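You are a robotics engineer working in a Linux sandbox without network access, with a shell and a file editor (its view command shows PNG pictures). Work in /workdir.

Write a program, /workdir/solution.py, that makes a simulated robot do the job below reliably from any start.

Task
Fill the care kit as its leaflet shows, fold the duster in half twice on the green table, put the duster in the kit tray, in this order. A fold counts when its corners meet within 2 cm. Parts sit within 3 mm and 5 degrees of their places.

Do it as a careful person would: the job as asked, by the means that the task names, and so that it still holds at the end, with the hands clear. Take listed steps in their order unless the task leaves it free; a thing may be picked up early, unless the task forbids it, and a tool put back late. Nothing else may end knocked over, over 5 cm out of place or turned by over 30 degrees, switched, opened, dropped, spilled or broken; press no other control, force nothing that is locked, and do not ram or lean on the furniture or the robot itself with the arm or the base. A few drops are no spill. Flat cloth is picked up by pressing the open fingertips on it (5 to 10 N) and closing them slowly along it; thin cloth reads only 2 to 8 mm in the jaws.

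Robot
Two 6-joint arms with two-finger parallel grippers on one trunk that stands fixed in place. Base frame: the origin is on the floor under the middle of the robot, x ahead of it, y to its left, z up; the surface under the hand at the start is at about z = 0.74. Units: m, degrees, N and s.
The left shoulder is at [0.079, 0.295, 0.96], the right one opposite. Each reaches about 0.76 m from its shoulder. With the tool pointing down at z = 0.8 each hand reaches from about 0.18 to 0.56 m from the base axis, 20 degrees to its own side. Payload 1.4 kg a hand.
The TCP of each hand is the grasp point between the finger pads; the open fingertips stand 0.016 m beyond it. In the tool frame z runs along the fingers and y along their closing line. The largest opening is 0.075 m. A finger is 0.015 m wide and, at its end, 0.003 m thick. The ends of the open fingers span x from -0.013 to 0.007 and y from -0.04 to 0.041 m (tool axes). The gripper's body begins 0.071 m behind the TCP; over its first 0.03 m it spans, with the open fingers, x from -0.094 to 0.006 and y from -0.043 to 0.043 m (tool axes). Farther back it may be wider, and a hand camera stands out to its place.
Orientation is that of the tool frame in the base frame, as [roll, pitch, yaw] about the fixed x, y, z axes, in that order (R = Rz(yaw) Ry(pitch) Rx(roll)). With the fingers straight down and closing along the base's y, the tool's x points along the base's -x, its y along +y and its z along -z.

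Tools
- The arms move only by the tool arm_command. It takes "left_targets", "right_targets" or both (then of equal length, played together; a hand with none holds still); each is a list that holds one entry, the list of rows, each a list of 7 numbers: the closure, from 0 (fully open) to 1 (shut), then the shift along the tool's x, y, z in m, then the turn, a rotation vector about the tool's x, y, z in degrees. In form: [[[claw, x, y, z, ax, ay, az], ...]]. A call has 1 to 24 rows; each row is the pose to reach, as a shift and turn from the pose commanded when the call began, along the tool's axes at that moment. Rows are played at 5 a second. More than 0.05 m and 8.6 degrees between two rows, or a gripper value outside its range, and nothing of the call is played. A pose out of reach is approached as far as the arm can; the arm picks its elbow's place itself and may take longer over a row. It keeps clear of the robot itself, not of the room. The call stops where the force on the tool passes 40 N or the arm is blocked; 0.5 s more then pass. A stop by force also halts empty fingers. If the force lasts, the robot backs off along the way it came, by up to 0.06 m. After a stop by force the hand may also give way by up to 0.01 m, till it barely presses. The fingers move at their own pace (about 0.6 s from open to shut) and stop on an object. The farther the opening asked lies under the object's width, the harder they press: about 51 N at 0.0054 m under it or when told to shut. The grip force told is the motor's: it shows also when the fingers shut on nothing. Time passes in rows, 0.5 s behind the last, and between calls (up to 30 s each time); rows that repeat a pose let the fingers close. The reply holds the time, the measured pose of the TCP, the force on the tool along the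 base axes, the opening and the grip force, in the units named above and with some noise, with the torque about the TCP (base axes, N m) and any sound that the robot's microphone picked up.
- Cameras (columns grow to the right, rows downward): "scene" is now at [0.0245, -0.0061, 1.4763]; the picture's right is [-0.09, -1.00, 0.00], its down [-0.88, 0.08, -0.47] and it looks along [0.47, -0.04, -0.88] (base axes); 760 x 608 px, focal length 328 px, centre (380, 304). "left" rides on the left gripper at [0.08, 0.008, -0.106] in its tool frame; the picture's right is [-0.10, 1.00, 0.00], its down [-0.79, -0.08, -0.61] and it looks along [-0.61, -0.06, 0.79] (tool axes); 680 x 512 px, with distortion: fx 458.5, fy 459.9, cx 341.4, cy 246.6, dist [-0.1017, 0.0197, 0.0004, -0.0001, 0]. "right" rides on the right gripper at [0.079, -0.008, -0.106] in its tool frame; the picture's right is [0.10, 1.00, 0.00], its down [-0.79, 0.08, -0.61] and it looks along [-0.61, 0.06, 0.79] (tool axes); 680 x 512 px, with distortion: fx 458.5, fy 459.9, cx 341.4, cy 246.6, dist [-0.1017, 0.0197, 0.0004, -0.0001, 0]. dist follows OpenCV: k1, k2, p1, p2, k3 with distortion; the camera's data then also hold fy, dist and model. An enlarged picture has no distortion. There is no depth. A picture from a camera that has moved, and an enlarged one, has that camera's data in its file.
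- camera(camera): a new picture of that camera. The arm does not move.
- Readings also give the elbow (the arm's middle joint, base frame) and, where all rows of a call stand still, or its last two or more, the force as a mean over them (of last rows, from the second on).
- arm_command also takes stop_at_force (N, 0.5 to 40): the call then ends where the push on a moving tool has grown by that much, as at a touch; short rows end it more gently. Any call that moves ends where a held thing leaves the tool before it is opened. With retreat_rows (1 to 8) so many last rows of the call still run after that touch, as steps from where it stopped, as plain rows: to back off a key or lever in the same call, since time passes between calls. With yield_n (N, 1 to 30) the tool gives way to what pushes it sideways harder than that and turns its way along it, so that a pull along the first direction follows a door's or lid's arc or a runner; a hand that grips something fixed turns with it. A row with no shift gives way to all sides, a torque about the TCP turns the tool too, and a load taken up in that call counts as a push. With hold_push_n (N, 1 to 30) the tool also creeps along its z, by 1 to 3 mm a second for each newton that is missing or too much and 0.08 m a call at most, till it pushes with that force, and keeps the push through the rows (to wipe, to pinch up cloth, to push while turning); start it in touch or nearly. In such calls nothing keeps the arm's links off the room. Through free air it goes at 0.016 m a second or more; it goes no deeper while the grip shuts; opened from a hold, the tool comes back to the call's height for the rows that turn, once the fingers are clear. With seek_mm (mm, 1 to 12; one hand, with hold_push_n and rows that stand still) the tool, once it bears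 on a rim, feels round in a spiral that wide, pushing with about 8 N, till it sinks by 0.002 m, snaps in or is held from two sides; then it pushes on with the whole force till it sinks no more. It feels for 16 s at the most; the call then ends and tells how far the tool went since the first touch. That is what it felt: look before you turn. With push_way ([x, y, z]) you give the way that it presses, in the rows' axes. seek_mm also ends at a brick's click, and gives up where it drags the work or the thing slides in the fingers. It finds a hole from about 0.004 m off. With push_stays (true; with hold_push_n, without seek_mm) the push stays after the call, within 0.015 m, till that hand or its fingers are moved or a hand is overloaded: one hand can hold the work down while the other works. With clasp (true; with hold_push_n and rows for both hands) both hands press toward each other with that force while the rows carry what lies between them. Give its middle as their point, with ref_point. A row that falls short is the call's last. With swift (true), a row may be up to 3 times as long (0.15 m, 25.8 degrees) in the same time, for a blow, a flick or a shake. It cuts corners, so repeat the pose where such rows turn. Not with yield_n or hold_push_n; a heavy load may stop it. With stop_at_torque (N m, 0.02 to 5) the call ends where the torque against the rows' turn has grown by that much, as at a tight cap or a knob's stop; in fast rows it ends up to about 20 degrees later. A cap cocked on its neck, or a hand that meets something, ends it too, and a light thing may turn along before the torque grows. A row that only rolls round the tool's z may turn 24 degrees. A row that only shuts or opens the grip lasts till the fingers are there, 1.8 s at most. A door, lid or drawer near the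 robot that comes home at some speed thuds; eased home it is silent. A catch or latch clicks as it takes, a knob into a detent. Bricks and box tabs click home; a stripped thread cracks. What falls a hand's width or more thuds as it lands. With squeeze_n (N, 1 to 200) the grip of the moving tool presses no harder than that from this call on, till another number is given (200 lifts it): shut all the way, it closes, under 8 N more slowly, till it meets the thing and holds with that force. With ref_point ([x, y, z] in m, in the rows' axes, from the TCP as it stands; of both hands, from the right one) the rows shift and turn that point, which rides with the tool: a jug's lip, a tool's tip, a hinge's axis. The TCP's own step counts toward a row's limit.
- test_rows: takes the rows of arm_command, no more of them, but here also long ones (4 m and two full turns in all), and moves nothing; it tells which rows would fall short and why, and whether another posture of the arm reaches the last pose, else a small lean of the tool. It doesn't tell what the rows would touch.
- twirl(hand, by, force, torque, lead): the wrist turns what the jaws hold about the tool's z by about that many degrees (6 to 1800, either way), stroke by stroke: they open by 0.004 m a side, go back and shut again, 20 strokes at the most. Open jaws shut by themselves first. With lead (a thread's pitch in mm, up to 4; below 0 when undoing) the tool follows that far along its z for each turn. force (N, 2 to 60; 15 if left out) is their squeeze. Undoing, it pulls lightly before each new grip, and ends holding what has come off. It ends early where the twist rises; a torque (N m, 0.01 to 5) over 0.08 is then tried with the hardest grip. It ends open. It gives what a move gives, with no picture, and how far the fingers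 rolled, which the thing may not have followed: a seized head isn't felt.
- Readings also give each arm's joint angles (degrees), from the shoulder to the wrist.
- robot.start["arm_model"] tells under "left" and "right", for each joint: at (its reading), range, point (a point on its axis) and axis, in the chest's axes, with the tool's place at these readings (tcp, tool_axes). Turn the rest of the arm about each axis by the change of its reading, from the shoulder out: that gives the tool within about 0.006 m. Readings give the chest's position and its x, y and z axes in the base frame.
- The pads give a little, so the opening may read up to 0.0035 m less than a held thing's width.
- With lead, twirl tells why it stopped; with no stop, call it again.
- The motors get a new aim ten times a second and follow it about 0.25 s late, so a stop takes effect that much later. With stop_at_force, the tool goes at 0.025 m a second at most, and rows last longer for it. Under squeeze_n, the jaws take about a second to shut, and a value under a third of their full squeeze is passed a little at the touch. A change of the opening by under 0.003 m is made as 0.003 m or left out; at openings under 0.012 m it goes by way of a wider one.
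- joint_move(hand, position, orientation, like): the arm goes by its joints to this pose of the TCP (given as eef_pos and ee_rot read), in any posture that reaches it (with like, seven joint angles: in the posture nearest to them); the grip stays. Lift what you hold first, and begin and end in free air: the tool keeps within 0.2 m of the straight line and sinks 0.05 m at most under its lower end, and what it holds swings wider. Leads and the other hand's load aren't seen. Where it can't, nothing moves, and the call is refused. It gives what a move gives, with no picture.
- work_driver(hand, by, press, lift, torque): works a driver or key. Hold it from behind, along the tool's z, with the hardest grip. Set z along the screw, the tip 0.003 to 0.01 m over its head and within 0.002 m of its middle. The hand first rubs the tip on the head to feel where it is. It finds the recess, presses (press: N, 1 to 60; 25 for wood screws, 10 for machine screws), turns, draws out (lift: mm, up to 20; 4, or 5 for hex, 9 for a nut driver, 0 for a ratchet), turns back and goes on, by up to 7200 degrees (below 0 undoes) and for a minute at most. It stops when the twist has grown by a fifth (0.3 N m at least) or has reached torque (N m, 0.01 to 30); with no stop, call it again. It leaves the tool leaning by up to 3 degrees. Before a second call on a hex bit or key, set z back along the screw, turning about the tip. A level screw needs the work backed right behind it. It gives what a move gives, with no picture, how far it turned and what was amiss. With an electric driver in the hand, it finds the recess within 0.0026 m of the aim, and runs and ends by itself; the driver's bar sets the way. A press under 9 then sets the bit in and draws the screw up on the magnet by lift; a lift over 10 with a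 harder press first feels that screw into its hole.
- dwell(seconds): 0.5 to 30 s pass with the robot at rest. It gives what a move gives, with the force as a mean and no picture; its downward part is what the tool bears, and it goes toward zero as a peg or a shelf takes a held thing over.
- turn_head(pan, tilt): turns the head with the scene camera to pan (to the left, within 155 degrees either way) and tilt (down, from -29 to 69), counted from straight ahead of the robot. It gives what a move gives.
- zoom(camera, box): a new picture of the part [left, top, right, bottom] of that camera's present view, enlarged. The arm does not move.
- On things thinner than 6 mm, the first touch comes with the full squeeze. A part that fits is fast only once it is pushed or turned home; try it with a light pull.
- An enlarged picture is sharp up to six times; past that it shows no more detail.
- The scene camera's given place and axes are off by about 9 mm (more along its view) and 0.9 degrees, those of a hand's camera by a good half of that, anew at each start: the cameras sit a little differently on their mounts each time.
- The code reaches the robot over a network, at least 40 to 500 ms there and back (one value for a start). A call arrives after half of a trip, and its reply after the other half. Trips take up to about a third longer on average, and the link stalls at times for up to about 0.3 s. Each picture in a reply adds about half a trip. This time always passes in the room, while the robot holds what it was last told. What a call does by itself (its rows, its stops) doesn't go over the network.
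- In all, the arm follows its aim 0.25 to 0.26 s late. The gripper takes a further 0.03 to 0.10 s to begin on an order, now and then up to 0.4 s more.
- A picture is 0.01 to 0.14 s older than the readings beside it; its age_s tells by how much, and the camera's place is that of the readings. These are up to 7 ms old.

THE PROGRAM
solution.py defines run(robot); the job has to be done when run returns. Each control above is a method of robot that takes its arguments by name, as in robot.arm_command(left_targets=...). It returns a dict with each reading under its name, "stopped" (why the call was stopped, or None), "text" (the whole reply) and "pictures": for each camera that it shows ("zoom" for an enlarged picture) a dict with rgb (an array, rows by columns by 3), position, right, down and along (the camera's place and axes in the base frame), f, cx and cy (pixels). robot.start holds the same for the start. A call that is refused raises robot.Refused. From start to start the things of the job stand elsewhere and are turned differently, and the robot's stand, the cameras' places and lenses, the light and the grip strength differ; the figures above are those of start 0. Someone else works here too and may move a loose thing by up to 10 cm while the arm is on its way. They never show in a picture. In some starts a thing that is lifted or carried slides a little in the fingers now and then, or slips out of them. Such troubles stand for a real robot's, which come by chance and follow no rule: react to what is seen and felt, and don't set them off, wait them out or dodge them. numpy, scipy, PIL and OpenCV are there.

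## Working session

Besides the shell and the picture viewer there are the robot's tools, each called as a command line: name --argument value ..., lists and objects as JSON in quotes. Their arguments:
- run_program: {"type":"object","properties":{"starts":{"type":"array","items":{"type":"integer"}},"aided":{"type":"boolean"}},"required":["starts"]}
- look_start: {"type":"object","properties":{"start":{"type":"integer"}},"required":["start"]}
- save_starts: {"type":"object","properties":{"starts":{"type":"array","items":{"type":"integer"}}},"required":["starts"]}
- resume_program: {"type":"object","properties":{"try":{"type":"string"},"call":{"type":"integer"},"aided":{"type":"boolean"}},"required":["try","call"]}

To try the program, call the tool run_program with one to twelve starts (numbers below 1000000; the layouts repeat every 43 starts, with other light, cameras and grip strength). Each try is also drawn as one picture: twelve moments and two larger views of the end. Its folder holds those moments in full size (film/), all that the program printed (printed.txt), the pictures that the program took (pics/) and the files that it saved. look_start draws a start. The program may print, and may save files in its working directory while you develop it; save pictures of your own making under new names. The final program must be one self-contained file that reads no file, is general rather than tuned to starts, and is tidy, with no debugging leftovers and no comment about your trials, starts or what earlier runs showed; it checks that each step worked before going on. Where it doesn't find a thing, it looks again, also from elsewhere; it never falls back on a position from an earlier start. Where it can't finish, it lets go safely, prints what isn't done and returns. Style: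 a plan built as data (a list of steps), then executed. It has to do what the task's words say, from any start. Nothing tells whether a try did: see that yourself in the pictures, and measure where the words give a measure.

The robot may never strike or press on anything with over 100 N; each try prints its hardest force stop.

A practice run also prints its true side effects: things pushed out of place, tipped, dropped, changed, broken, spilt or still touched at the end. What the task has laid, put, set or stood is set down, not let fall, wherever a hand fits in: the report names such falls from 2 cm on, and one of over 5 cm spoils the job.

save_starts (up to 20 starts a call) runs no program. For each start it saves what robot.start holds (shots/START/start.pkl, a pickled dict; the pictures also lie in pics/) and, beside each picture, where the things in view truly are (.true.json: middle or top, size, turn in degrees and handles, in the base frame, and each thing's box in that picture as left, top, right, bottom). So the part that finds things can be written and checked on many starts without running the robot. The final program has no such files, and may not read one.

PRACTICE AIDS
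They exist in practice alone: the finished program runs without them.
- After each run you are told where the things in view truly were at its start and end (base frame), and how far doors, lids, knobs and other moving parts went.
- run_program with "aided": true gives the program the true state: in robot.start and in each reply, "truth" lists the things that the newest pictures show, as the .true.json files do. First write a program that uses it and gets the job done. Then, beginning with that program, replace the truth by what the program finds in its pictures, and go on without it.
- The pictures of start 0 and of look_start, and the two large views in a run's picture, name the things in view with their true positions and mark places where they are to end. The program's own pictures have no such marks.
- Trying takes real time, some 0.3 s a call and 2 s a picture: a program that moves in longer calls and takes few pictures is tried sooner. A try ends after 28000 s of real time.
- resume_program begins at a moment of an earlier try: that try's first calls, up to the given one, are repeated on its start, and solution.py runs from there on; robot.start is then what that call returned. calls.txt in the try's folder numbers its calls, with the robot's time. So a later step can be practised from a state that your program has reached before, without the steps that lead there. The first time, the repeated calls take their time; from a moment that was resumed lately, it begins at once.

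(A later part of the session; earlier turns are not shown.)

```bash
cd /workdir && wc -l src/*.py dev/ka.py dev/cb.py dev/cc.py dev/devx.py solution.py && cat dev/cc.py && cat src/j_fold.py
```

```text
    10 src/a_head.py
   124 src/b_geom.py
   143 src/c_view.py
   148 src/d_things.py
   137 src/d_tray.py
   282 src/e_arm.py
   175 src/g_cell.py
   315 src/h_kit.py
   182 src/i_cloth.py
   169 src/j_fold.py
    38 dev/ka.py
    21 dev/cb.py
    22 dev/cc.py
    53 dev/devx.py
  1819 solution.py
  3638 total
def stow(cell):
    cell.survey_tray(); arm,tray=cell.right,level_pose(cell.tray)
    corners,middle,across,_=lie_of_duster(cell); along=np.cross(across,UP); H=V['H']; grip=Pinch(V.get('w',.046),7,.008,.003)
    inward=unit(along*V.get('diag',0)+across); at=corners[1]+along*V.get('off',0); head=bearing(inward)-90; lean=4
    pose=edge_pose(cell,arm,rim_point(cell,at,inward),inward,head,lean,grip)
    hover(cell,{arm:pose},grip.opening); pinch(cell,{arm:pose},grip,inward*V.get('adv2',0),keep=inward); check_hold([arm])
    state(cell,'nipped',middle,.13)
    tip=arm.pose.outward(TIP); turn=bearing(tray.axes[:,0])-bearing(along)
    goal=tray.outward(COMPARTMENT+(.014,0,0))+about_z(turn)@flat(tip-middle); d=tray.axes[:,1]
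    def hand(p,extra=0): return {arm:arm.drawn_in(placing(TIP,p,about_z(turn+extra)@pose.axes))}
    T=V.get('turn',0); over=goal+d*.8*H+UP*(H-.005)
    follow(cell,[{arm:arm.pose.shifted(UP*.03)}],.008); glance(cell,arm); tag(cell,'nip')
    follow(cell,[hand(tip+UP*H*.8-d*.01),hand(tip+UP*H-d*.03,T*.5)],.008)
    state(cell,'up',tray.outward(COMPARTMENT+LEFT*.17),.17)
    follow(cell,[hand((tip+UP*H+over)/2,T),hand(over,T)],.008)
    state(cell,'across',tray.outward(COMPARTMENT+LEFT*.07),.17)
    follow(cell,[hand(goal+d*(.8*h-.006)+UP*h,T*h/H) for h in (.035,.016,.008)],.008)
    let_go(cell,[arm],.03,[(.012,UP*0),(.05,UP*0)]); withdraw(cell,[arm])
def experiment(robot):
    c,s=ready_cloth(robot)
    V.update({14:dict(adv=.3,out=.007,H=.055,adv2=.3,off=.045),28:dict(adv=.3,out=.007,H=.07,off=.045,adv2=.5),10:dict(adv=.3,out=.007,H=.055,off=.07,adv2=.3),22:dict(adv=.3,out=.004,H=.055,off=.045),0:dict(adv=.3,out=.004,H=.07,adv2=.3,off=.07),9:dict(adv=.3,out=.01,H=.055,off=.03,turn=-10,adv2=.3)}[s]); print('V',V)
    whole(c)


# ---------------------------------------------------------------- folding and stowing the duster

MIDDLE_PINCH, END_PINCH, STACK_PINCH = Pinch(0.037, 6, 0.0, 0.0), Pinch(0.048, 8, 0.006, 0.0014), Pinch(0.05, 7, 0.006, 0.003)
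END_LEAN, HEM, LAYING_TILT = 28, 0.029, -25
COMPARTMENT, COMPARTMENT_SIZE = np.array([-0.041, 0.0, TRAY_FLOOR]), np.array([0.222, 0.224])


def fold_across(cell):
    """Lifts the duster by its middle line until both halves hang, and lays them down toward the robot."""
    def hands(at, tilt, line=LEFT):
        return facing(cell, at, line, half, 16, tilt)

    corners, middle, across, _ = lie_of_duster(cell)
    half = norm(corners[0] + corners[3] - corners[1] - corners[2]) / 4 - 0.025
    end = np.array([np.clip(0.35, cell.table[0] - 0.258, cell.table[0] - 0.178), max(0.0, cell.table[1] + 0.045), TABLE_Z + 0.008])
    top = at_height(end + AHEAD * 0.21, TABLE_Z + 0.175)
    poses = {arm: level_hand(cell, arm, middle + across * half * arm.side, bearing(-across * arm.side), 16, 35) for arm in cell.arms}
    hover(cell, poses, MIDDLE_PINCH.opening)
    pinch(cell, poses, MIDDLE_PINCH)
    check_hold(cell.arms)
    half = norm(cell.left.pose.outward(TIP) - cell.right.pose.outward(TIP)) / 2 + 0.001
    follow(cell, [{arm: arm.pose.shifted(UP * 0.03) for arm in cell.arms},
                  hands(at_height(middle * 0.7 + top * 0.3, top[2]), 0, across), hands(top, 12)], 0.02)
    follow(cell, [hands((top + end) / 2 + (0.01, 0, -0.008), 18), hands(end + (0.02, 0, 0.006), 30), hands(end, 30)], 0.012)
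    let_go(cell, cell.arms, 0.022, [(0.012, AHEAD * -0.003), (0.05, AHEAD * -0.006)])
    withdraw(cell, cell.arms)


def turn_strip(cell):
    """Turns the folded strip with two fingertips until it runs away from the robot, its open side to the left."""
    def hand(arm, share):
        tip = middle + (goal - middle) * (min(1.0, 1.5 * share), np.clip(2 * share - 1, 0, 1), 0.0)
        tip = tip - arm.side * toward(turn * (1 - share) - 15) * (0.1 + 0.002 * share)
        straight = arm.heading_to(tip)
        heading = 0.45 * straight - 0.55 * 90 * arm.side
        poses = [hand_at(tip, np.interp(lean, (34, 48), (heading, straight)), lean) for lean in range(22, 45)]
        return next((pose for pose in poses if arm.reaches(pose, 0.015)), hand_at(tip, straight, 44))

    corners, middle, across, along = lie_of_duster(cell)
    turn = bearing(along if norm(corners[3] - corners[0]) > norm(corners[1] - corners[0]) else -across)
    goal = np.array([max(0.398, cell.table[0] - 0.105), max(0.0, cell.table[1] + 0.025), TABLE_Z])
    shares = np.linspace(0, 1, 5 + int(max(abs(turn) / 5, norm(goal - middle) / 0.008)))
    slide(cell, [{arm: hand(arm, share) for arm in cell.arms} for share in shares], 0.0)


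def take_near_end(cell, corners, along, across):
    """Pinches both layers at both near corners of the strip. Returns how far the open corner stands out beside the left hand."""
    def poses_for(arms):
        return {arm: edge_pose(cell, arm, edges[arm], along, bearing(-across * arm.side), END_LEAN, grip) for arm in arms}

    def caught(arm):
        left_behind = glance(cell, arm)(grid(edges[arm], along, (0.003, 0.016), across, (-0.008, 0.008))) > 0.5
        print('   left behind', arm.name, round(left_behind.mean(), 2), ints(arm.pose.outward(TIP) - edges[arm])); tag(cell, f'{arm.name}lift{len(V.setdefault("n", []))}') #D
        return holds_cloth(arm) and left_behind.mean() < 0.2

    corner, grip = corners[0], END_PINCH
    grip = grip._replace(**V.get('end', {})) #D
    edges = {cell.left: rim_point(cell, corner - across * 0.014, along), cell.right: rim_point(cell, corners[1] + across * 0.018, along)}
    hover(cell, poses_for(cell.arms), grip.opening)
    empty = cell.arms
    for _ in range(3):
        for arm in empty:
            cover = glance(cell, arm)
            tag(cell, f'{arm.name}hover{len(V.setdefault("n", []))}') #D
            if arm is cell.left:
                corner = corner_seen(cover, corner, -along, across, 0.03)
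            edge = edge_seen(cover, corner - across * 0.014 if arm is cell.left else edges[arm], along)
            print('   edge', arm.name, edge is not None and ints(edge - edges[arm]), 'corner', ints(corner - corners[0])) #D
            edges[arm] = edges[arm] if edge is None else edge
        pinch(cell, poses_for(empty), grip, along * V.get('adv', 0), across * V.get('out', 0))
        D = cloth(cell, 'pinched', corner + along * .16, .25); print('  pinched far', ints((D[2] - D[1])[:2]), 'moved', ints((D[1] - corners[3])[:2])) #D
        low = {arm: arm.pose.shifted(UP * 0.004) for arm in cell.arms}
        ahead = max(0.024 - (pose.outward(TIP) - edges[arm]) @ along for arm, pose in low.items())
        follow(cell, [{arm: pose.shifted(UP * 0.022 + along * max(ahead, 0.004)) for arm, pose in low.items()}], 0.008)
        empty = [arm for arm in cell.arms if not caught(arm)]
        D = cloth(cell, 'lifted', corner, .1); print('  held', rel(D[NEAR], cell.left.pose.outward(TIP), along, across), 'far', ints((D[2] - D[1])[:2])); V['n'].append(1) #D
        if not empty:
            return (corner - cell.left.pose.outward(TIP)) @ across
        follow(cell, [low], 0.008)
        grip = END_PINCH._replace(rise=grip.rise + 0.0005)
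        let_go(cell, empty, grip.opening, [(0.0, UP * 0.025)])
    raise Trouble("the fingers did not catch both layers of the duster")


def far_end(cell, near, along, across):
    """The strip's far open corner and the way along its far edge to the left, as the left hand's camera sees them."""
    cover = glance(cell, cell.left)
    corner = corner_seen(cover, near, along, across, 0.06)
    points = [edge_seen(cover, corner - across * way, -along) for way in np.arange(0.01, 0.125, 0.005)]
    points = np.array([point - corner for point in points if point is not None])
    print('   far edge points', len(points)); tag(cell, 'far') #D
    if len(points) < 8:
        return corner, across
    skew, offset = stats.theilslopes(points @ along, points @ across)[:2]
    return corner + along * offset, unit(across + along * np.clip(skew, -0.1, 0.1))


def fold_lengthwise(cell):
    """Lays the strip's near end over on its far end.

    The pinch leaves the hem standing up. So the hands take it anew by its faces, bend it back, and lay it down again.
    """
    def hands(ahead, height, tilt):
        return facing(cell, end + along * ahead + UP * height, across, half, END_LEAN, tilt)

    corners, _, _, along = lie_of_duster(cell)
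    across = np.cross(UP, along)
    beside = take_near_end(cell, corners, along, across)
    left, right = (at_height(arm.pose.outward(TIP), TABLE_Z) for arm in cell.arms)
    start, half = (left + right) / 2, (left - right) @ across / 2
    end = start + along * (max(0.378, cell.table[0] - 0.143, min(cell.table[0] - 0.121, 0.43)) - start[0]) / along[0]
    back = (start - end) @ along
    follow(cell, [hands((back - 0.125) / 2, 0.095, 10), hands(-0.125, 0.17, 12)], 0.015)
    follow(cell, [hands(-0.1, 0.135, 5), hands(-0.07, 0.075, LAYING_TILT * 0.7), hands(-0.04, 0.03, LAYING_TILT),
                  hands(-0.015, 0.016, LAYING_TILT), hands(0.0, 0.012, LAYING_TILT)], 0.012)

    cell.grip(cell.arms, 0.026, 4, limp=True)
    cell.left.opening = cell.right.opening = 0.044
    follow(cell, [hands(0.011, 0.014, LAYING_TILT / 2), hands(0.018, 0.014, 0)], 0.005)
    cell.settle(hands(0.018, 0.008, 0), 0.001, 2)
    cell.grip(cell.arms, 0.0, 8, limp=True)
    cell.grip(cell.arms, 0.0, limp=True)
    check_hold(cell.arms)
    corner, far_edge = far_end(cell, end + along * 0.06 + across * (half + 0.015), along, across)
    D = cloth(cell, 'regrip', end, .13); print('  regrip', mm([a.width for a in cell.arms]), 'held', rel(D[NEAR], cell.left.pose.outward(TIP), along, across), 'beside', mm(beside), 'far', rel(D[FAR], end + across * half, along, across)) #D
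    end = at_height(corner - along * 0.06 - across * (half + beside), TABLE_Z)
    follow(cell, [hands(0.008, 0.03, 0), hands(-0.028, 0.035, LAYING_TILT * 0.4), hands(-0.047, 0.022, LAYING_TILT),
                  hands(-0.047, 0.01, LAYING_TILT)], 0.008)
    follow(cell, [hands(-0.047, 0.04, LAYING_TILT / 2), hands(-0.005, 0.042, 0)], 0.012)

    corner, far_edge = far_end(cell, corner, along, across)
    D = cloth(cell, 'look', end, .13); print('  look', rel(D[FAR], end + across * half, along, across), 'seen', rel(corner[None], end + across * half, along, across), 'skew', round(bearing(far_edge) - bearing(across), 1)) #D
    across, along = far_edge, np.cross(far_edge, UP)
    Z = V.get('Z', .028) #D
    end = at_height(corner - along * HEM - across * (half + beside - 0.005), TABLE_Z)
    follow(cell, [hands(-0.025, Z + 0.014, LAYING_TILT / 2), hands(-0.01, Z + 0.006, LAYING_TILT), hands(0.0, Z, LAYING_TILT)], 0.01)
    cell.settle(hands(0.0, Z, LAYING_TILT), 0.0015, 2)
    D = cloth(cell, 'relaid', end, .13); glance(cell, cell.left); tag(cell, 'relaidh'); print('  relaid', rel(D, at_height(cell.left.pose.outward(TIP), TABLE_Z), along, across), 'tip', ints(cell.left.pose.outward(TIP) - end - across * half), 'tilt', round(np.degrees(np.arcsin(cell.left.pose.axes[2, 1])))) #D
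    let_go(cell, cell.arms, 0.036, [(0.0, UP * 0.03 + along * 0.006)])
    withdraw(cell, cell.arms)


def stow(cell):
    """Takes the folded duster by its closed right side and draws it over the tray's wall."""
    def hand(aside, height):
        return {arm: level_hand(cell, arm, at_height(tray.outward(COMPARTMENT + LEFT * aside + AHEAD * V.get('along', 0)), TABLE_Z + height), bearing(tray.axes[:, 0]), 10)}

    cell.survey_tray()
    arm, tray = cell.right, level_pose(cell.tray)
    _, middle, across, _ = lie_of_duster(cell)
    grip, H = STACK_PINCH._replace(**V.get('stack', {})), V.get('H', .09) #D
    middle = middle + np.cross(across, UP) * V.get('along', 0) #D
    pose = edge_pose(cell, arm, rim_point(cell, middle, across), across, bearing(across) - 90, 10, grip)
    hover(cell, {arm: pose}, grip.opening)
    pinch(cell, {arm: pose}, grip)
    check_hold([arm])
    glance(cell, arm); tag(cell, 'nip'); state(cell, 'nipped', middle, .13) #D
    pose = arm.pose
    aside = min(tray.inward(pose.outward(TIP))[1] - 0.03, 0.14)
    follow(cell, [{arm: pose.shifted(UP * 0.02)}, {arm: arm.drawn_in(pose.shifted(UP * H * 0.7 - across * 0.01))}, hand(aside, H)], 0.008)
    state(cell, 'up', tray.outward(COMPARTMENT + LEFT * .17), .17) #D
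    follow(cell, [hand(0.08, H), hand(H * 0.85 - 0.07, H)], 0.008)
    state(cell, 'across', tray.outward(COMPARTMENT + LEFT * .07), .17) #D
    follow(cell, [hand(-0.012, 0.07), hand(-0.04, 0.035), hand(-0.06, 0.016), hand(-0.065, 0.012)], 0.008)
    state(cell, 'laid', tray.outward(COMPARTMENT), .17) #D
    let_go(cell, [arm], 0.03, [(0.012, UP * 0), (0.05, UP * 0)])
    withdraw(cell, [arm])
```

```bash
cd /workdir && cat src/i_cloth.py && cat dev/cb.py
```

```text
# ---------------------------------------------------------------- handling cloth

TIP = np.array([0.005, 0.0, 0.016])
AHEAD, LEFT = np.eye(3)[:2]

# How a pinch begins: the opening, the push, and at an edge how far outside it one finger stands and how much higher the other.
Pinch = namedtuple("Pinch", "opening force outside rise")


def toward(degrees):
    return about_z(degrees)[:, 0]


def hand_at(tip, heading, lean, tilt=0.0):
    """The pose with the fingertips at a place. Tilt swings the tips to the left of the heading."""
    return placing(TIP, tip, turned(toward(heading) * np.radians(tilt)) @ attitude(heading, lean))


def roomiest(cell, arm, poses):
    """Of poses in order of preference, the first that leaves room for the hand and its arm, else the best."""
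    best = -np.inf, None
    for pose in poses:
        room = min(room_for(arm, pose), clearance(cell, pose.outward(HAND)))
        best = max(best, (room, pose), key=lambda option: option[0])
        if room > 0.006:
            break
    if best[0] < 0.006: print('   tight', mm(best[0])) #D
    if best[0] < -0.012:
        raise Trouble(f"the duster lies where the {arm.name} hand has no room")
    return best[1]


def level_hand(cell, arm, tip, heading, lean, turns=0):
    """A pose with a level closing line, as near to this heading and lean as there is room for."""
    options = sorted((more + 1.3 * abs(turn), more, turn) for more in range(0, 39 - lean, 3) for turn in range(-turns, turns + 1, 5))
    return roomiest(cell, arm, (hand_at(tip, heading + turn, lean + more) for _, more, turn in options))


def facing(cell, middle, across, half, lean, tilt):
    """Both hands facing each other, their tips swung ahead by as near to the tilt as each has room for."""
    swings = sorted(range(-45, 46, 3), key=lambda swing: abs(swing - tilt))
    return {arm: roomiest(cell, arm, (hand_at(middle + across * half * arm.side, bearing(-across * arm.side), lean, swing * arm.side)
                                      for swing in swings)) for arm in cell.arms}


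def follow(cell, way, step):
    if not cell.move({arm: [poses[arm] for poses in way] for arm in way[0]}, step, limp=True):
        raise Trouble(f"a hand was stopped: {cell.stopped}")


def press(cell, rows, force):
    down = np.mean([arm.reading.axes.T @ -UP for arm in rows], 0)
    if not cell.play(rows, limp=True, hold_push_n=force, push_way=down.tolist()):
        raise Trouble(f"a hand was stopped: {cell.stopped}")


def edge_pose(cell, arm, edge, inward, heading, lean, grip):
    """The pose to pinch all layers at a point of an edge: one finger stands on the table outside it, the other on the cloth."""
    tip = at_height(edge + inward * (grip.opening / 2 - grip.outside), TABLE_Z + grip.rise / 2)
    return level_hand(cell, arm, tip, heading, lean).turned_about(tip, turned(np.cross(inward, UP) * grip.rise / grip.opening))


def hover(cell, poses, opening):
    """Brings the fingertips from anywhere to a little above their poses, and sees that the duster is still there."""
    cell.grip(list(poses), opening)
    for arm, pose in poses.items():
        cell.travel(arm, arm.drawn_in(pose.shifted(-pose.axes[:, 2] * 0.06)))
    follow(cell, [{arm: pose.shifted(UP * 0.028) for arm, pose in poses.items()}], 0.012)
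    points, tangents = cell.rim
    view = cell.from_head(points.mean(0), 0.27)
    bare = sample(greenness(view), view.project(points + np.cross(UP, tangents) * 0.008)[None]).mean()
    print('   bare', round(float(bare), 3)) #D
    if bare > 0.12:
        raise Trouble("the duster is no longer where it was")


def touch(cell, poses):
    low = {arm: pose.shifted(UP * 0.005) for arm, pose in poses.items()}
    follow(cell, [{arm: pose.shifted(UP * 0.015) for arm, pose in low.items()}, low], 0.012)
    cell.settle(low)


def pinch(cell, poses, grip, advance=np.zeros(3), outward=np.zeros(3), keep=np.zeros(3)):
    """Presses the open fingertips on the cloth and closes them slowly along it."""
    def row(arm, index, width):
        turn = turned(np.cross(keep, UP) * (grip.rise / max(width, 0.022) - grip.rise / grip.opening))
        shift = advance * (grip.opening - width) + outward * arm.side * np.clip((index - 1) / 5, 0, 1)
        return arm.reading.turned_about(arm.reading.outward(TIP), turn).shifted(shift), width

    touch(cell, poses)
    openings = [grip.opening] * 7 + list(np.linspace(grip.opening, 0, int(grip.opening / 0.0036) + 1)[1:]) + [0.0] * 3
    press(cell, {arm: [row(arm, *step) for step in enumerate(openings)] for arm in poses}, grip.force)
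    print('   pinch', [(ints(a.pose.outward(TIP) - p.outward(TIP)), mm(a.width), round(a.squeeze)) for a, p in poses.items()]) #D


def holds_cloth(arm):
    return 0.001 < arm.width < 0.014


def check_hold(arms):
    for arm in arms:
        if not holds_cloth(arm):
            raise Trouble(f"the duster is not in the {arm.name} hand")


def let_go(cell, arms, opening, way):
    """Opens a little, and takes the fingers off the cloth along the given shifts."""
    cell.grip(arms, opening, int(opening / 0.005), limp=True)
    follow(cell, [{arm: arm.drawn_in(arm.pose.shifted(shift - arm.pose.axes[:, 2] * back)) for arm in arms} for back, shift in way], 0.008)


def withdraw(cell, arms):
    """Takes empty hands up, apart and aside."""
    apart = unit(flat(cell.left.pose.at - cell.right.pose.at)) * 0.03 + LEFT * 0.05
    follow(cell, [{arm: arm.drawn_in(arm.pose.shifted(UP * 0.03 + apart * arm.side * (len(arms) - 1))) for arm in arms}], 0.03)
    for arm in sorted(arms, key=lambda arm: arm.pose.at[0]):
        cell.park(arm)


def slide(cell, way, opening):
    """Presses fingertips lightly on the cloth and takes them along a way, which all its layers follow."""
    hover(cell, way[0], opening)
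    touch(cell, way[0])
    press(cell, {arm: [(arm.reading, opening)] * 7 for arm in way[0]}, 3)
    sunk_by = {arm: UP * (arm.pose.outward(TIP) - pose.outward(TIP)) for arm, pose in way[0].items()}
    press(cell, {arm: [(arm.aim(poses[arm].shifted(shift)), opening) for poses in way[1:] + way[-1:] * 2]
                 for arm, shift in sunk_by.items()}, 3)
    follow(cell, [{arm: arm.pose.shifted(UP * 0.04) for arm in sunk_by}], 0.01)
    withdraw(cell, list(sunk_by))


def lie_of_duster(cell):
    """Looks at the duster. Returns its corners, its middle, the way across it to the left and the way along it."""
    cell.survey_duster()
    corners = duster_corners(cell.rim)
    across = unit(flat(corners[0] + corners[3] - corners[1] - corners[2]))
    along = unit(flat(corners[2] + corners[3] - corners[0] - corners[1]))
    return corners, at_height(corners.mean(0), TABLE_Z), across, along


def rim_point(cell, at, inward):
    """Where a line through a point enters the duster's outline."""
    points = cell.rim[0] - at
    return at_height(at + inward * (points[np.abs(points @ np.cross(UP, inward)) < 0.01] @ inward).min(), TABLE_Z)


def glance(cell, arm):
    """Looks with a hand's camera. Returns a function that tells of spots on the table: 1 duster, 0 bare, NaN hidden."""
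    def cover(spots):
        pixels = view.project(spots)
        return np.where(view.shows(pixels), sample(image, pixels)[..., 0], np.nan)

    view = cell.from_hand(arm)
    view = view.placed(*arm.camera(view, arm.bias))
    warm = np.maximum(np.clip((view.tones[..., 1] - view.tones[..., 2] - 0.15) / 0.1, 0, 1), view.smooth[..., 0] > 250)
    image = np.where(arm.free_of_hand(view) > 0.5, warm, np.nan).astype(np.float32)
    return cover


def grid(at, first, first_range, second, second_range, pitch=0.001):
    a, b = (np.arange(*span, pitch) for span in (first_range, second_range))
    return at_height(at, DUSTER_Z) + a[:, None, None] * first + b[:, None] * second


def edge_seen(cover, near, inward, reach=0.025):
    """Where a line through a point is seen to enter the duster, or None."""
    spots = grid(near, inward, (-reach, reach), np.cross(UP, inward), (-0.002, 0.0021), 0.0005)
    shown = cover(spots).mean(1)
    steps = np.flatnonzero((shown[:-1] < 0.5) & (shown[1:] >= 0.5))
    return spots[steps[0]:steps[0] + 2].mean((0, 1)) if len(steps) else None


def corner_seen(cover, near, first, second, reach):
    """The duster's corner that points between two directions."""
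    spots = grid(near, first, (-reach, reach), second, (-reach, reach))
    spots = spots[largest_patch(cover(spots) > 0.5)]
    if len(spots) > 100:
        corner = spots[(spots @ (first + second)).argmax()]
        if cover(grid(corner, first, (0.003, 0.006), second, (0.003, 0.006))).mean() < 0.2:
            return corner
    raise Trouble("the duster's corner was not seen")

V={}; NEAR,FAR=[0,3],[1,2]
def ints(v): return str((np.asarray(v)*1e3).round().astype(int).tolist()).replace(' ','')
def spread(C): return mm(max(norm(p-q) for p in C for q in C))
def cloth(c,tg,at=None,w=.25):
    T=shot(c,c.rim[0].mean(0) if at is None else at,w); t=[t for t in T if t['name']=='duster'][0]; c.top=round((t['top_z']-.74)*1e3); c.open=t['lies_open']; tag(c,tg)
    return to_map(c,t['own_corners'])
def state(c,tg,at,w=.15):
    D=cloth(c,tg,at,w); print(' ',tg,'top',c.top,'S',spread(D),ints(D[1:]-D[0])); return D
def ready_cloth(robot):
    c,s=ready(robot); c.survey_tray(); c.seated=set(PARTS); c.parts={p:standing(hole_floor(c.tray,p)) for p in PARTS}; return c,s
def rel(D,o,n,u): return ints(np.c_[(D-o)@n,(D-o)@u,D[:,2]-o[2]])
def shape(c):
    c.survey_duster(); P=c.rim[0][:,:2].astype(np.float32); K=duster_corners(c.rim); (x,y),(a,b),t=cv2.minAreaRect(P*1000)
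    return f'sides {ints(norm(K-np.roll(K,-1,0)))} box {a:.0f}x{b:.0f} fill {cv2.contourArea(P*1000)/a/b:.2f} at {x:.0f},{y:.0f}'
def gaps(c,tg):
    s=shape(c); C=cloth(c,tg); print(tg,'GAPS',ints((C[3]-C[0])[:2]),ints((C[2]-C[1])[:2]),'angle',round(bearing(C[1]+C[2]-C[0]-C[3])),s)
def whole(c):
    fold_across(c); gaps(c,'fold1'); turn_strip(c); gaps(c,'turned')
    fold_lengthwise(c); print(shape(c)); state(c,'FOLD2',c.rim[0].mean(0),.13)
    stow(c); print(shape(c)); T=level_pose(c.tray); state(c,'TRAY',T.outward(COMPARTMENT),.17); P=T.inward(c.rim[0])-COMPARTMENT; print('  in tray',ints(P.min(0)[:2]),ints(P.max(0)[:2]))
```

run_program --starts '[14,28,10,22,0,9]' --aided true

```text
start 14: the program ran to its end; ended at 199 s after 124 calls; force stops 0; side effects: none; picture: runs/072_start14/film.png
truly, at the start (base frame, m): polish tin middle [0.423, 0.418, 0.755], turned 28.0 degrees; oil bottle middle [0.679, 0.383, 0.779], turned -144.0 degrees; buffing brush middle [0.544, 0.39, 0.759], turned 39.0 degrees; filler stick middle [0.738, 0.304, 0.765], turned 170.0 degrees; filler stick middle [0.523, 0.318, 0.765], turned 159.0 degrees; duster middle [0.537, 0.109, 0.74], its own corners [[0.358, 0.264, 0.741], [0.383, -0.058, 0.741], [0.705, -0.04, 0.741], [0.68, 0.282, 0.741]], 100% lying open; green table top [0.635, 0.03, 0.74], turned -90.0 degrees; kit tray top [0.489, -0.236, 0.745], turned -90.0 degrees; kit tray middle [0.53, -0.236, 0.753], turned -90.0 degrees
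truly, at the end (base frame, m): polish tin middle [0.423, 0.418, 0.755], turned 28.0 degrees; oil bottle middle [0.679, 0.383, 0.779], turned -144.0 degrees; buffing brush middle [0.544, 0.39, 0.759], turned 39.0 degrees; filler stick middle [0.738, 0.304, 0.765], turned 170.0 degrees; filler stick middle [0.523, 0.318, 0.765], turned 159.0 degrees; duster middle [0.477, -0.203, 0.752], its own corners [[0.549, -0.143, 0.752], [0.463, -0.083, 0.747], [0.47, -0.084, 0.767], [0.537, -0.133, 0.754]], 29% lying open; green table top [0.635, 0.03, 0.74], turned -90.0 degrees; kit tray top [0.489, -0.236, 0.745], turned -90.0 degrees

start 28: the program ran to its end; ended at 197 s after 122 calls; force stops 0; side effects: none; picture: runs/072_start28/film.png
truly, at the start (base frame, m): polish tin middle [0.632, 0.287, 0.755], turned 166.0 degrees; oil bottle middle [0.336, 0.251, 0.779], turned -75.0 degrees; buffing brush middle [0.282, 0.401, 0.759], turned -177.0 degrees; filler stick middle [0.551, 0.331, 0.765], turned 133.0 degrees; filler stick middle [0.334, 0.373, 0.765], turned -18.0 degrees; duster middle [0.435, 0.049, 0.74], its own corners [[0.238, 0.181, 0.741], [0.303, -0.136, 0.741], [0.621, -0.077, 0.741], [0.556, 0.239, 0.741]], 100% lying open; green table top [0.535, -0.02, 0.74], turned -90.0 degrees; kit tray top [0.389, -0.286, 0.745], turned -90.0 degrees; kit tray middle [0.43, -0.286, 0.753], turned -90.0 degrees
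truly, at the end (base frame, m): polish tin middle [0.632, 0.287, 0.755], turned 166.0 degrees; oil bottle middle [0.336, 0.251, 0.779], turned -75.0 degrees; buffing brush middle [0.282, 0.401, 0.759], turned -177.0 degrees; filler stick middle [0.551, 0.331, 0.765], turned 133.0 degrees; filler stick middle [0.334, 0.373, 0.765], turned -18.0 degrees; duster middle [0.386, -0.274, 0.75], its own corners [[0.461, -0.2, 0.756], [0.461, -0.194, 0.746], [0.463, -0.193, 0.747], [0.46, -0.211, 0.755]], 27% lying open; green table top [0.535, -0.02, 0.74], turned -90.0 degrees; kit tray top [0.389, -0.286, 0.745], turned -90.0 degrees

start 10: the program ran to its end; ended at 201 s after 126 calls; force stops 0; side effects: none; picture: runs/072_start10/film.png
truly, at the start (base frame, m): polish tin middle [0.428, 0.342, 0.755], turned -80.0 degrees; oil bottle middle [0.648, 0.422, 0.779], turned -50.0 degrees; buffing brush middle [0.514, 0.308, 0.759], turned -131.0 degrees; filler stick middle [0.561, 0.388, 0.765], turned 73.0 degrees; filler stick middle [0.338, 0.396, 0.765], turned 82.0 degrees; duster middle [0.489, 0.084, 0.74], its own corners [[0.312, 0.242, 0.741], [0.333, -0.081, 0.741], [0.655, -0.067, 0.741], [0.635, 0.256, 0.741]], 100% lying open; green table top [0.585, 0.03, 0.74], turned -90.0 degrees; kit tray top [0.439, -0.236, 0.745], turned -90.0 degrees; kit tray middle [0.48, -0.236, 0.753], turned -90.0 degrees
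truly, at the end (base frame, m): polish tin middle [0.428, 0.342, 0.755], turned -80.0 degrees; oil bottle middle [0.648, 0.422, 0.779], turned -50.0 degrees; buffing brush middle [0.514, 0.308, 0.759], turned -131.0 degrees; filler stick middle [0.561, 0.388, 0.765], turned 73.0 degrees; filler stick middle [0.338, 0.396, 0.765], turned 82.0 degrees; duster middle [0.44, -0.231, 0.749], its own corners [[0.512, -0.157, 0.751], [0.511, -0.147, 0.746], [0.514, -0.148, 0.746], [0.508, -0.153, 0.748]], 26% lying open; green table top [0.585, 0.03, 0.74], turned -90.0 degrees; kit tray top [0.439, -0.236, 0.745], turned -90.0 degrees

start 22: the program ran to its end; ended at 210 s after 122 calls; force stops 0; side effects: none; picture: runs/072_start22/film.png
truly, at the start (base frame, m): polish tin middle [0.339, 0.359, 0.755], turned -154.0 degrees; oil bottle middle [0.567, 0.349, 0.779], turned 108.0 degrees; buffing brush middle [0.57, 0.228, 0.759], turned -84.0 degrees; filler stick middle [0.458, 0.405, 0.765], turned 178.0 degrees; filler stick middle [0.417, 0.304, 0.765], turned 162.0 degrees; duster middle [0.378, 0.077, 0.74], its own corners [[0.201, 0.235, 0.741], [0.221, -0.088, 0.741], [0.544, -0.074, 0.741], [0.524, 0.248, 0.741]], 100% lying open; green table top [0.485, 0.03, 0.74], turned -90.0 degrees; kit tray top [0.339, -0.236, 0.745], turned -90.0 degrees; kit tray middle [0.38, -0.236, 0.753], turned -90.0 degrees; care kit leaflet middle [0.682, -0.091, 0.873], turned -87.0 degrees
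truly, at the end (base frame, m): polish tin middle [0.339, 0.359, 0.755], turned -154.0 degrees; oil bottle middle [0.567, 0.349, 0.779], turned 108.0 degrees; buffing brush middle [0.57, 0.228, 0.759], turned -84.0 degrees; filler stick middle [0.458, 0.405, 0.765], turned 178.0 degrees; filler stick middle [0.417, 0.304, 0.765], turned 162.0 degrees; duster middle [0.33, -0.238, 0.751], its own corners [[0.377, -0.149, 0.748], [0.403, -0.157, 0.746], [0.396, -0.151, 0.747], [0.394, -0.164, 0.756]], 26% lying open; green table top [0.485, 0.03, 0.74], turned -90.0 degrees; kit tray top [0.339, -0.236, 0.745], turned -90.0 degrees

start 0: the program ran to its end; ended at 193 s after 127 calls; force stops 0; side effects: none; picture: runs/072_start0/film.png
truly, at the start (base frame, m): polish tin middle [0.356, 0.335, 0.755], turned 120.0 degrees; oil bottle middle [0.445, 0.283, 0.779], turned 68.0 degrees; buffing brush middle [0.637, 0.288, 0.759], turned 42.0 degrees; filler stick middle [0.701, 0.227, 0.765], turned -64.0 degrees; filler stick middle [0.264, 0.264, 0.765], turned -78.0 degrees; duster middle [0.423, 0.032, 0.74], its own corners [[0.253, 0.196, 0.741], [0.262, -0.128, 0.741], [0.585, -0.125, 0.741], [0.576, 0.198, 0.741]], 100% lying open; green table top [0.535, -0.02, 0.74], turned -90.0 degrees; kit tray top [0.389, -0.286, 0.745], turned -90.0 degrees; kit tray middle [0.43, -0.286, 0.753], turned -90.0 degrees
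truly, at the end (base frame, m): polish tin middle [0.356, 0.335, 0.755], turned 120.0 degrees; oil bottle middle [0.445, 0.283, 0.779], turned 68.0 degrees; buffing brush middle [0.637, 0.288, 0.759], turned 42.0 degrees; filler stick middle [0.701, 0.227, 0.765], turned -64.0 degrees; filler stick middle [0.264, 0.264, 0.765], turned -78.0 degrees; duster middle [0.388, -0.285, 0.752], its own corners [[0.451, -0.202, 0.752], [0.438, -0.188, 0.746], [0.442, -0.189, 0.746], [0.448, -0.202, 0.748]], 25% lying open; green table top [0.535, -0.02, 0.74], turned -90.0 degrees; kit tray top [0.389, -0.286, 0.745], turned -90.0 degrees

start 9: the program ran to its end; ended at 210 s after 122 calls; force stops 0; side effects: none; picture: runs/072_start9/film.png
truly, at the start (base frame, m): polish tin middle [0.685, 0.394, 0.755], turned -11.0 degrees; oil bottle middle [0.376, 0.381, 0.779], turned -39.0 degrees; buffing brush middle [0.436, 0.351, 0.759], turned -90.0 degrees; filler stick middle [0.611, 0.43, 0.765], turned 170.0 degrees; filler stick middle [0.433, 0.45, 0.765], turned 130.0 degrees; duster middle [0.51, 0.149, 0.74], its own corners [[0.331, 0.304, 0.741], [0.356, -0.019, 0.741], [0.679, 0.001, 0.741], [0.653, 0.323, 0.741]], 100% lying open; green table top [0.585, 0.08, 0.74], turned -90.0 degrees; kit tray top [0.439, -0.186, 0.745], turned -90.0 degrees; kit tray middle [0.48, -0.186, 0.753], turned -90.0 degrees
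truly, at the end (base frame, m): polish tin middle [0.685, 0.394, 0.755], turned -11.0 degrees; oil bottle middle [0.376, 0.381, 0.779], turned -39.0 degrees; buffing brush middle [0.436, 0.351, 0.759], turned -90.0 degrees; filler stick middle [0.611, 0.43, 0.765], turned 170.0 degrees; filler stick middle [0.433, 0.45, 0.765], turned 130.0 degrees; duster middle [0.432, -0.176, 0.749], its own corners [[0.495, -0.098, 0.749], [0.491, -0.082, 0.746], [0.495, -0.083, 0.746], [0.492, -0.092, 0.748]], 26% lying open; green table top [0.585, 0.08, 0.74], turned -90.0 degrees; kit tray top [0.439, -0.186, 0.745], turned -90.0 degrees
```

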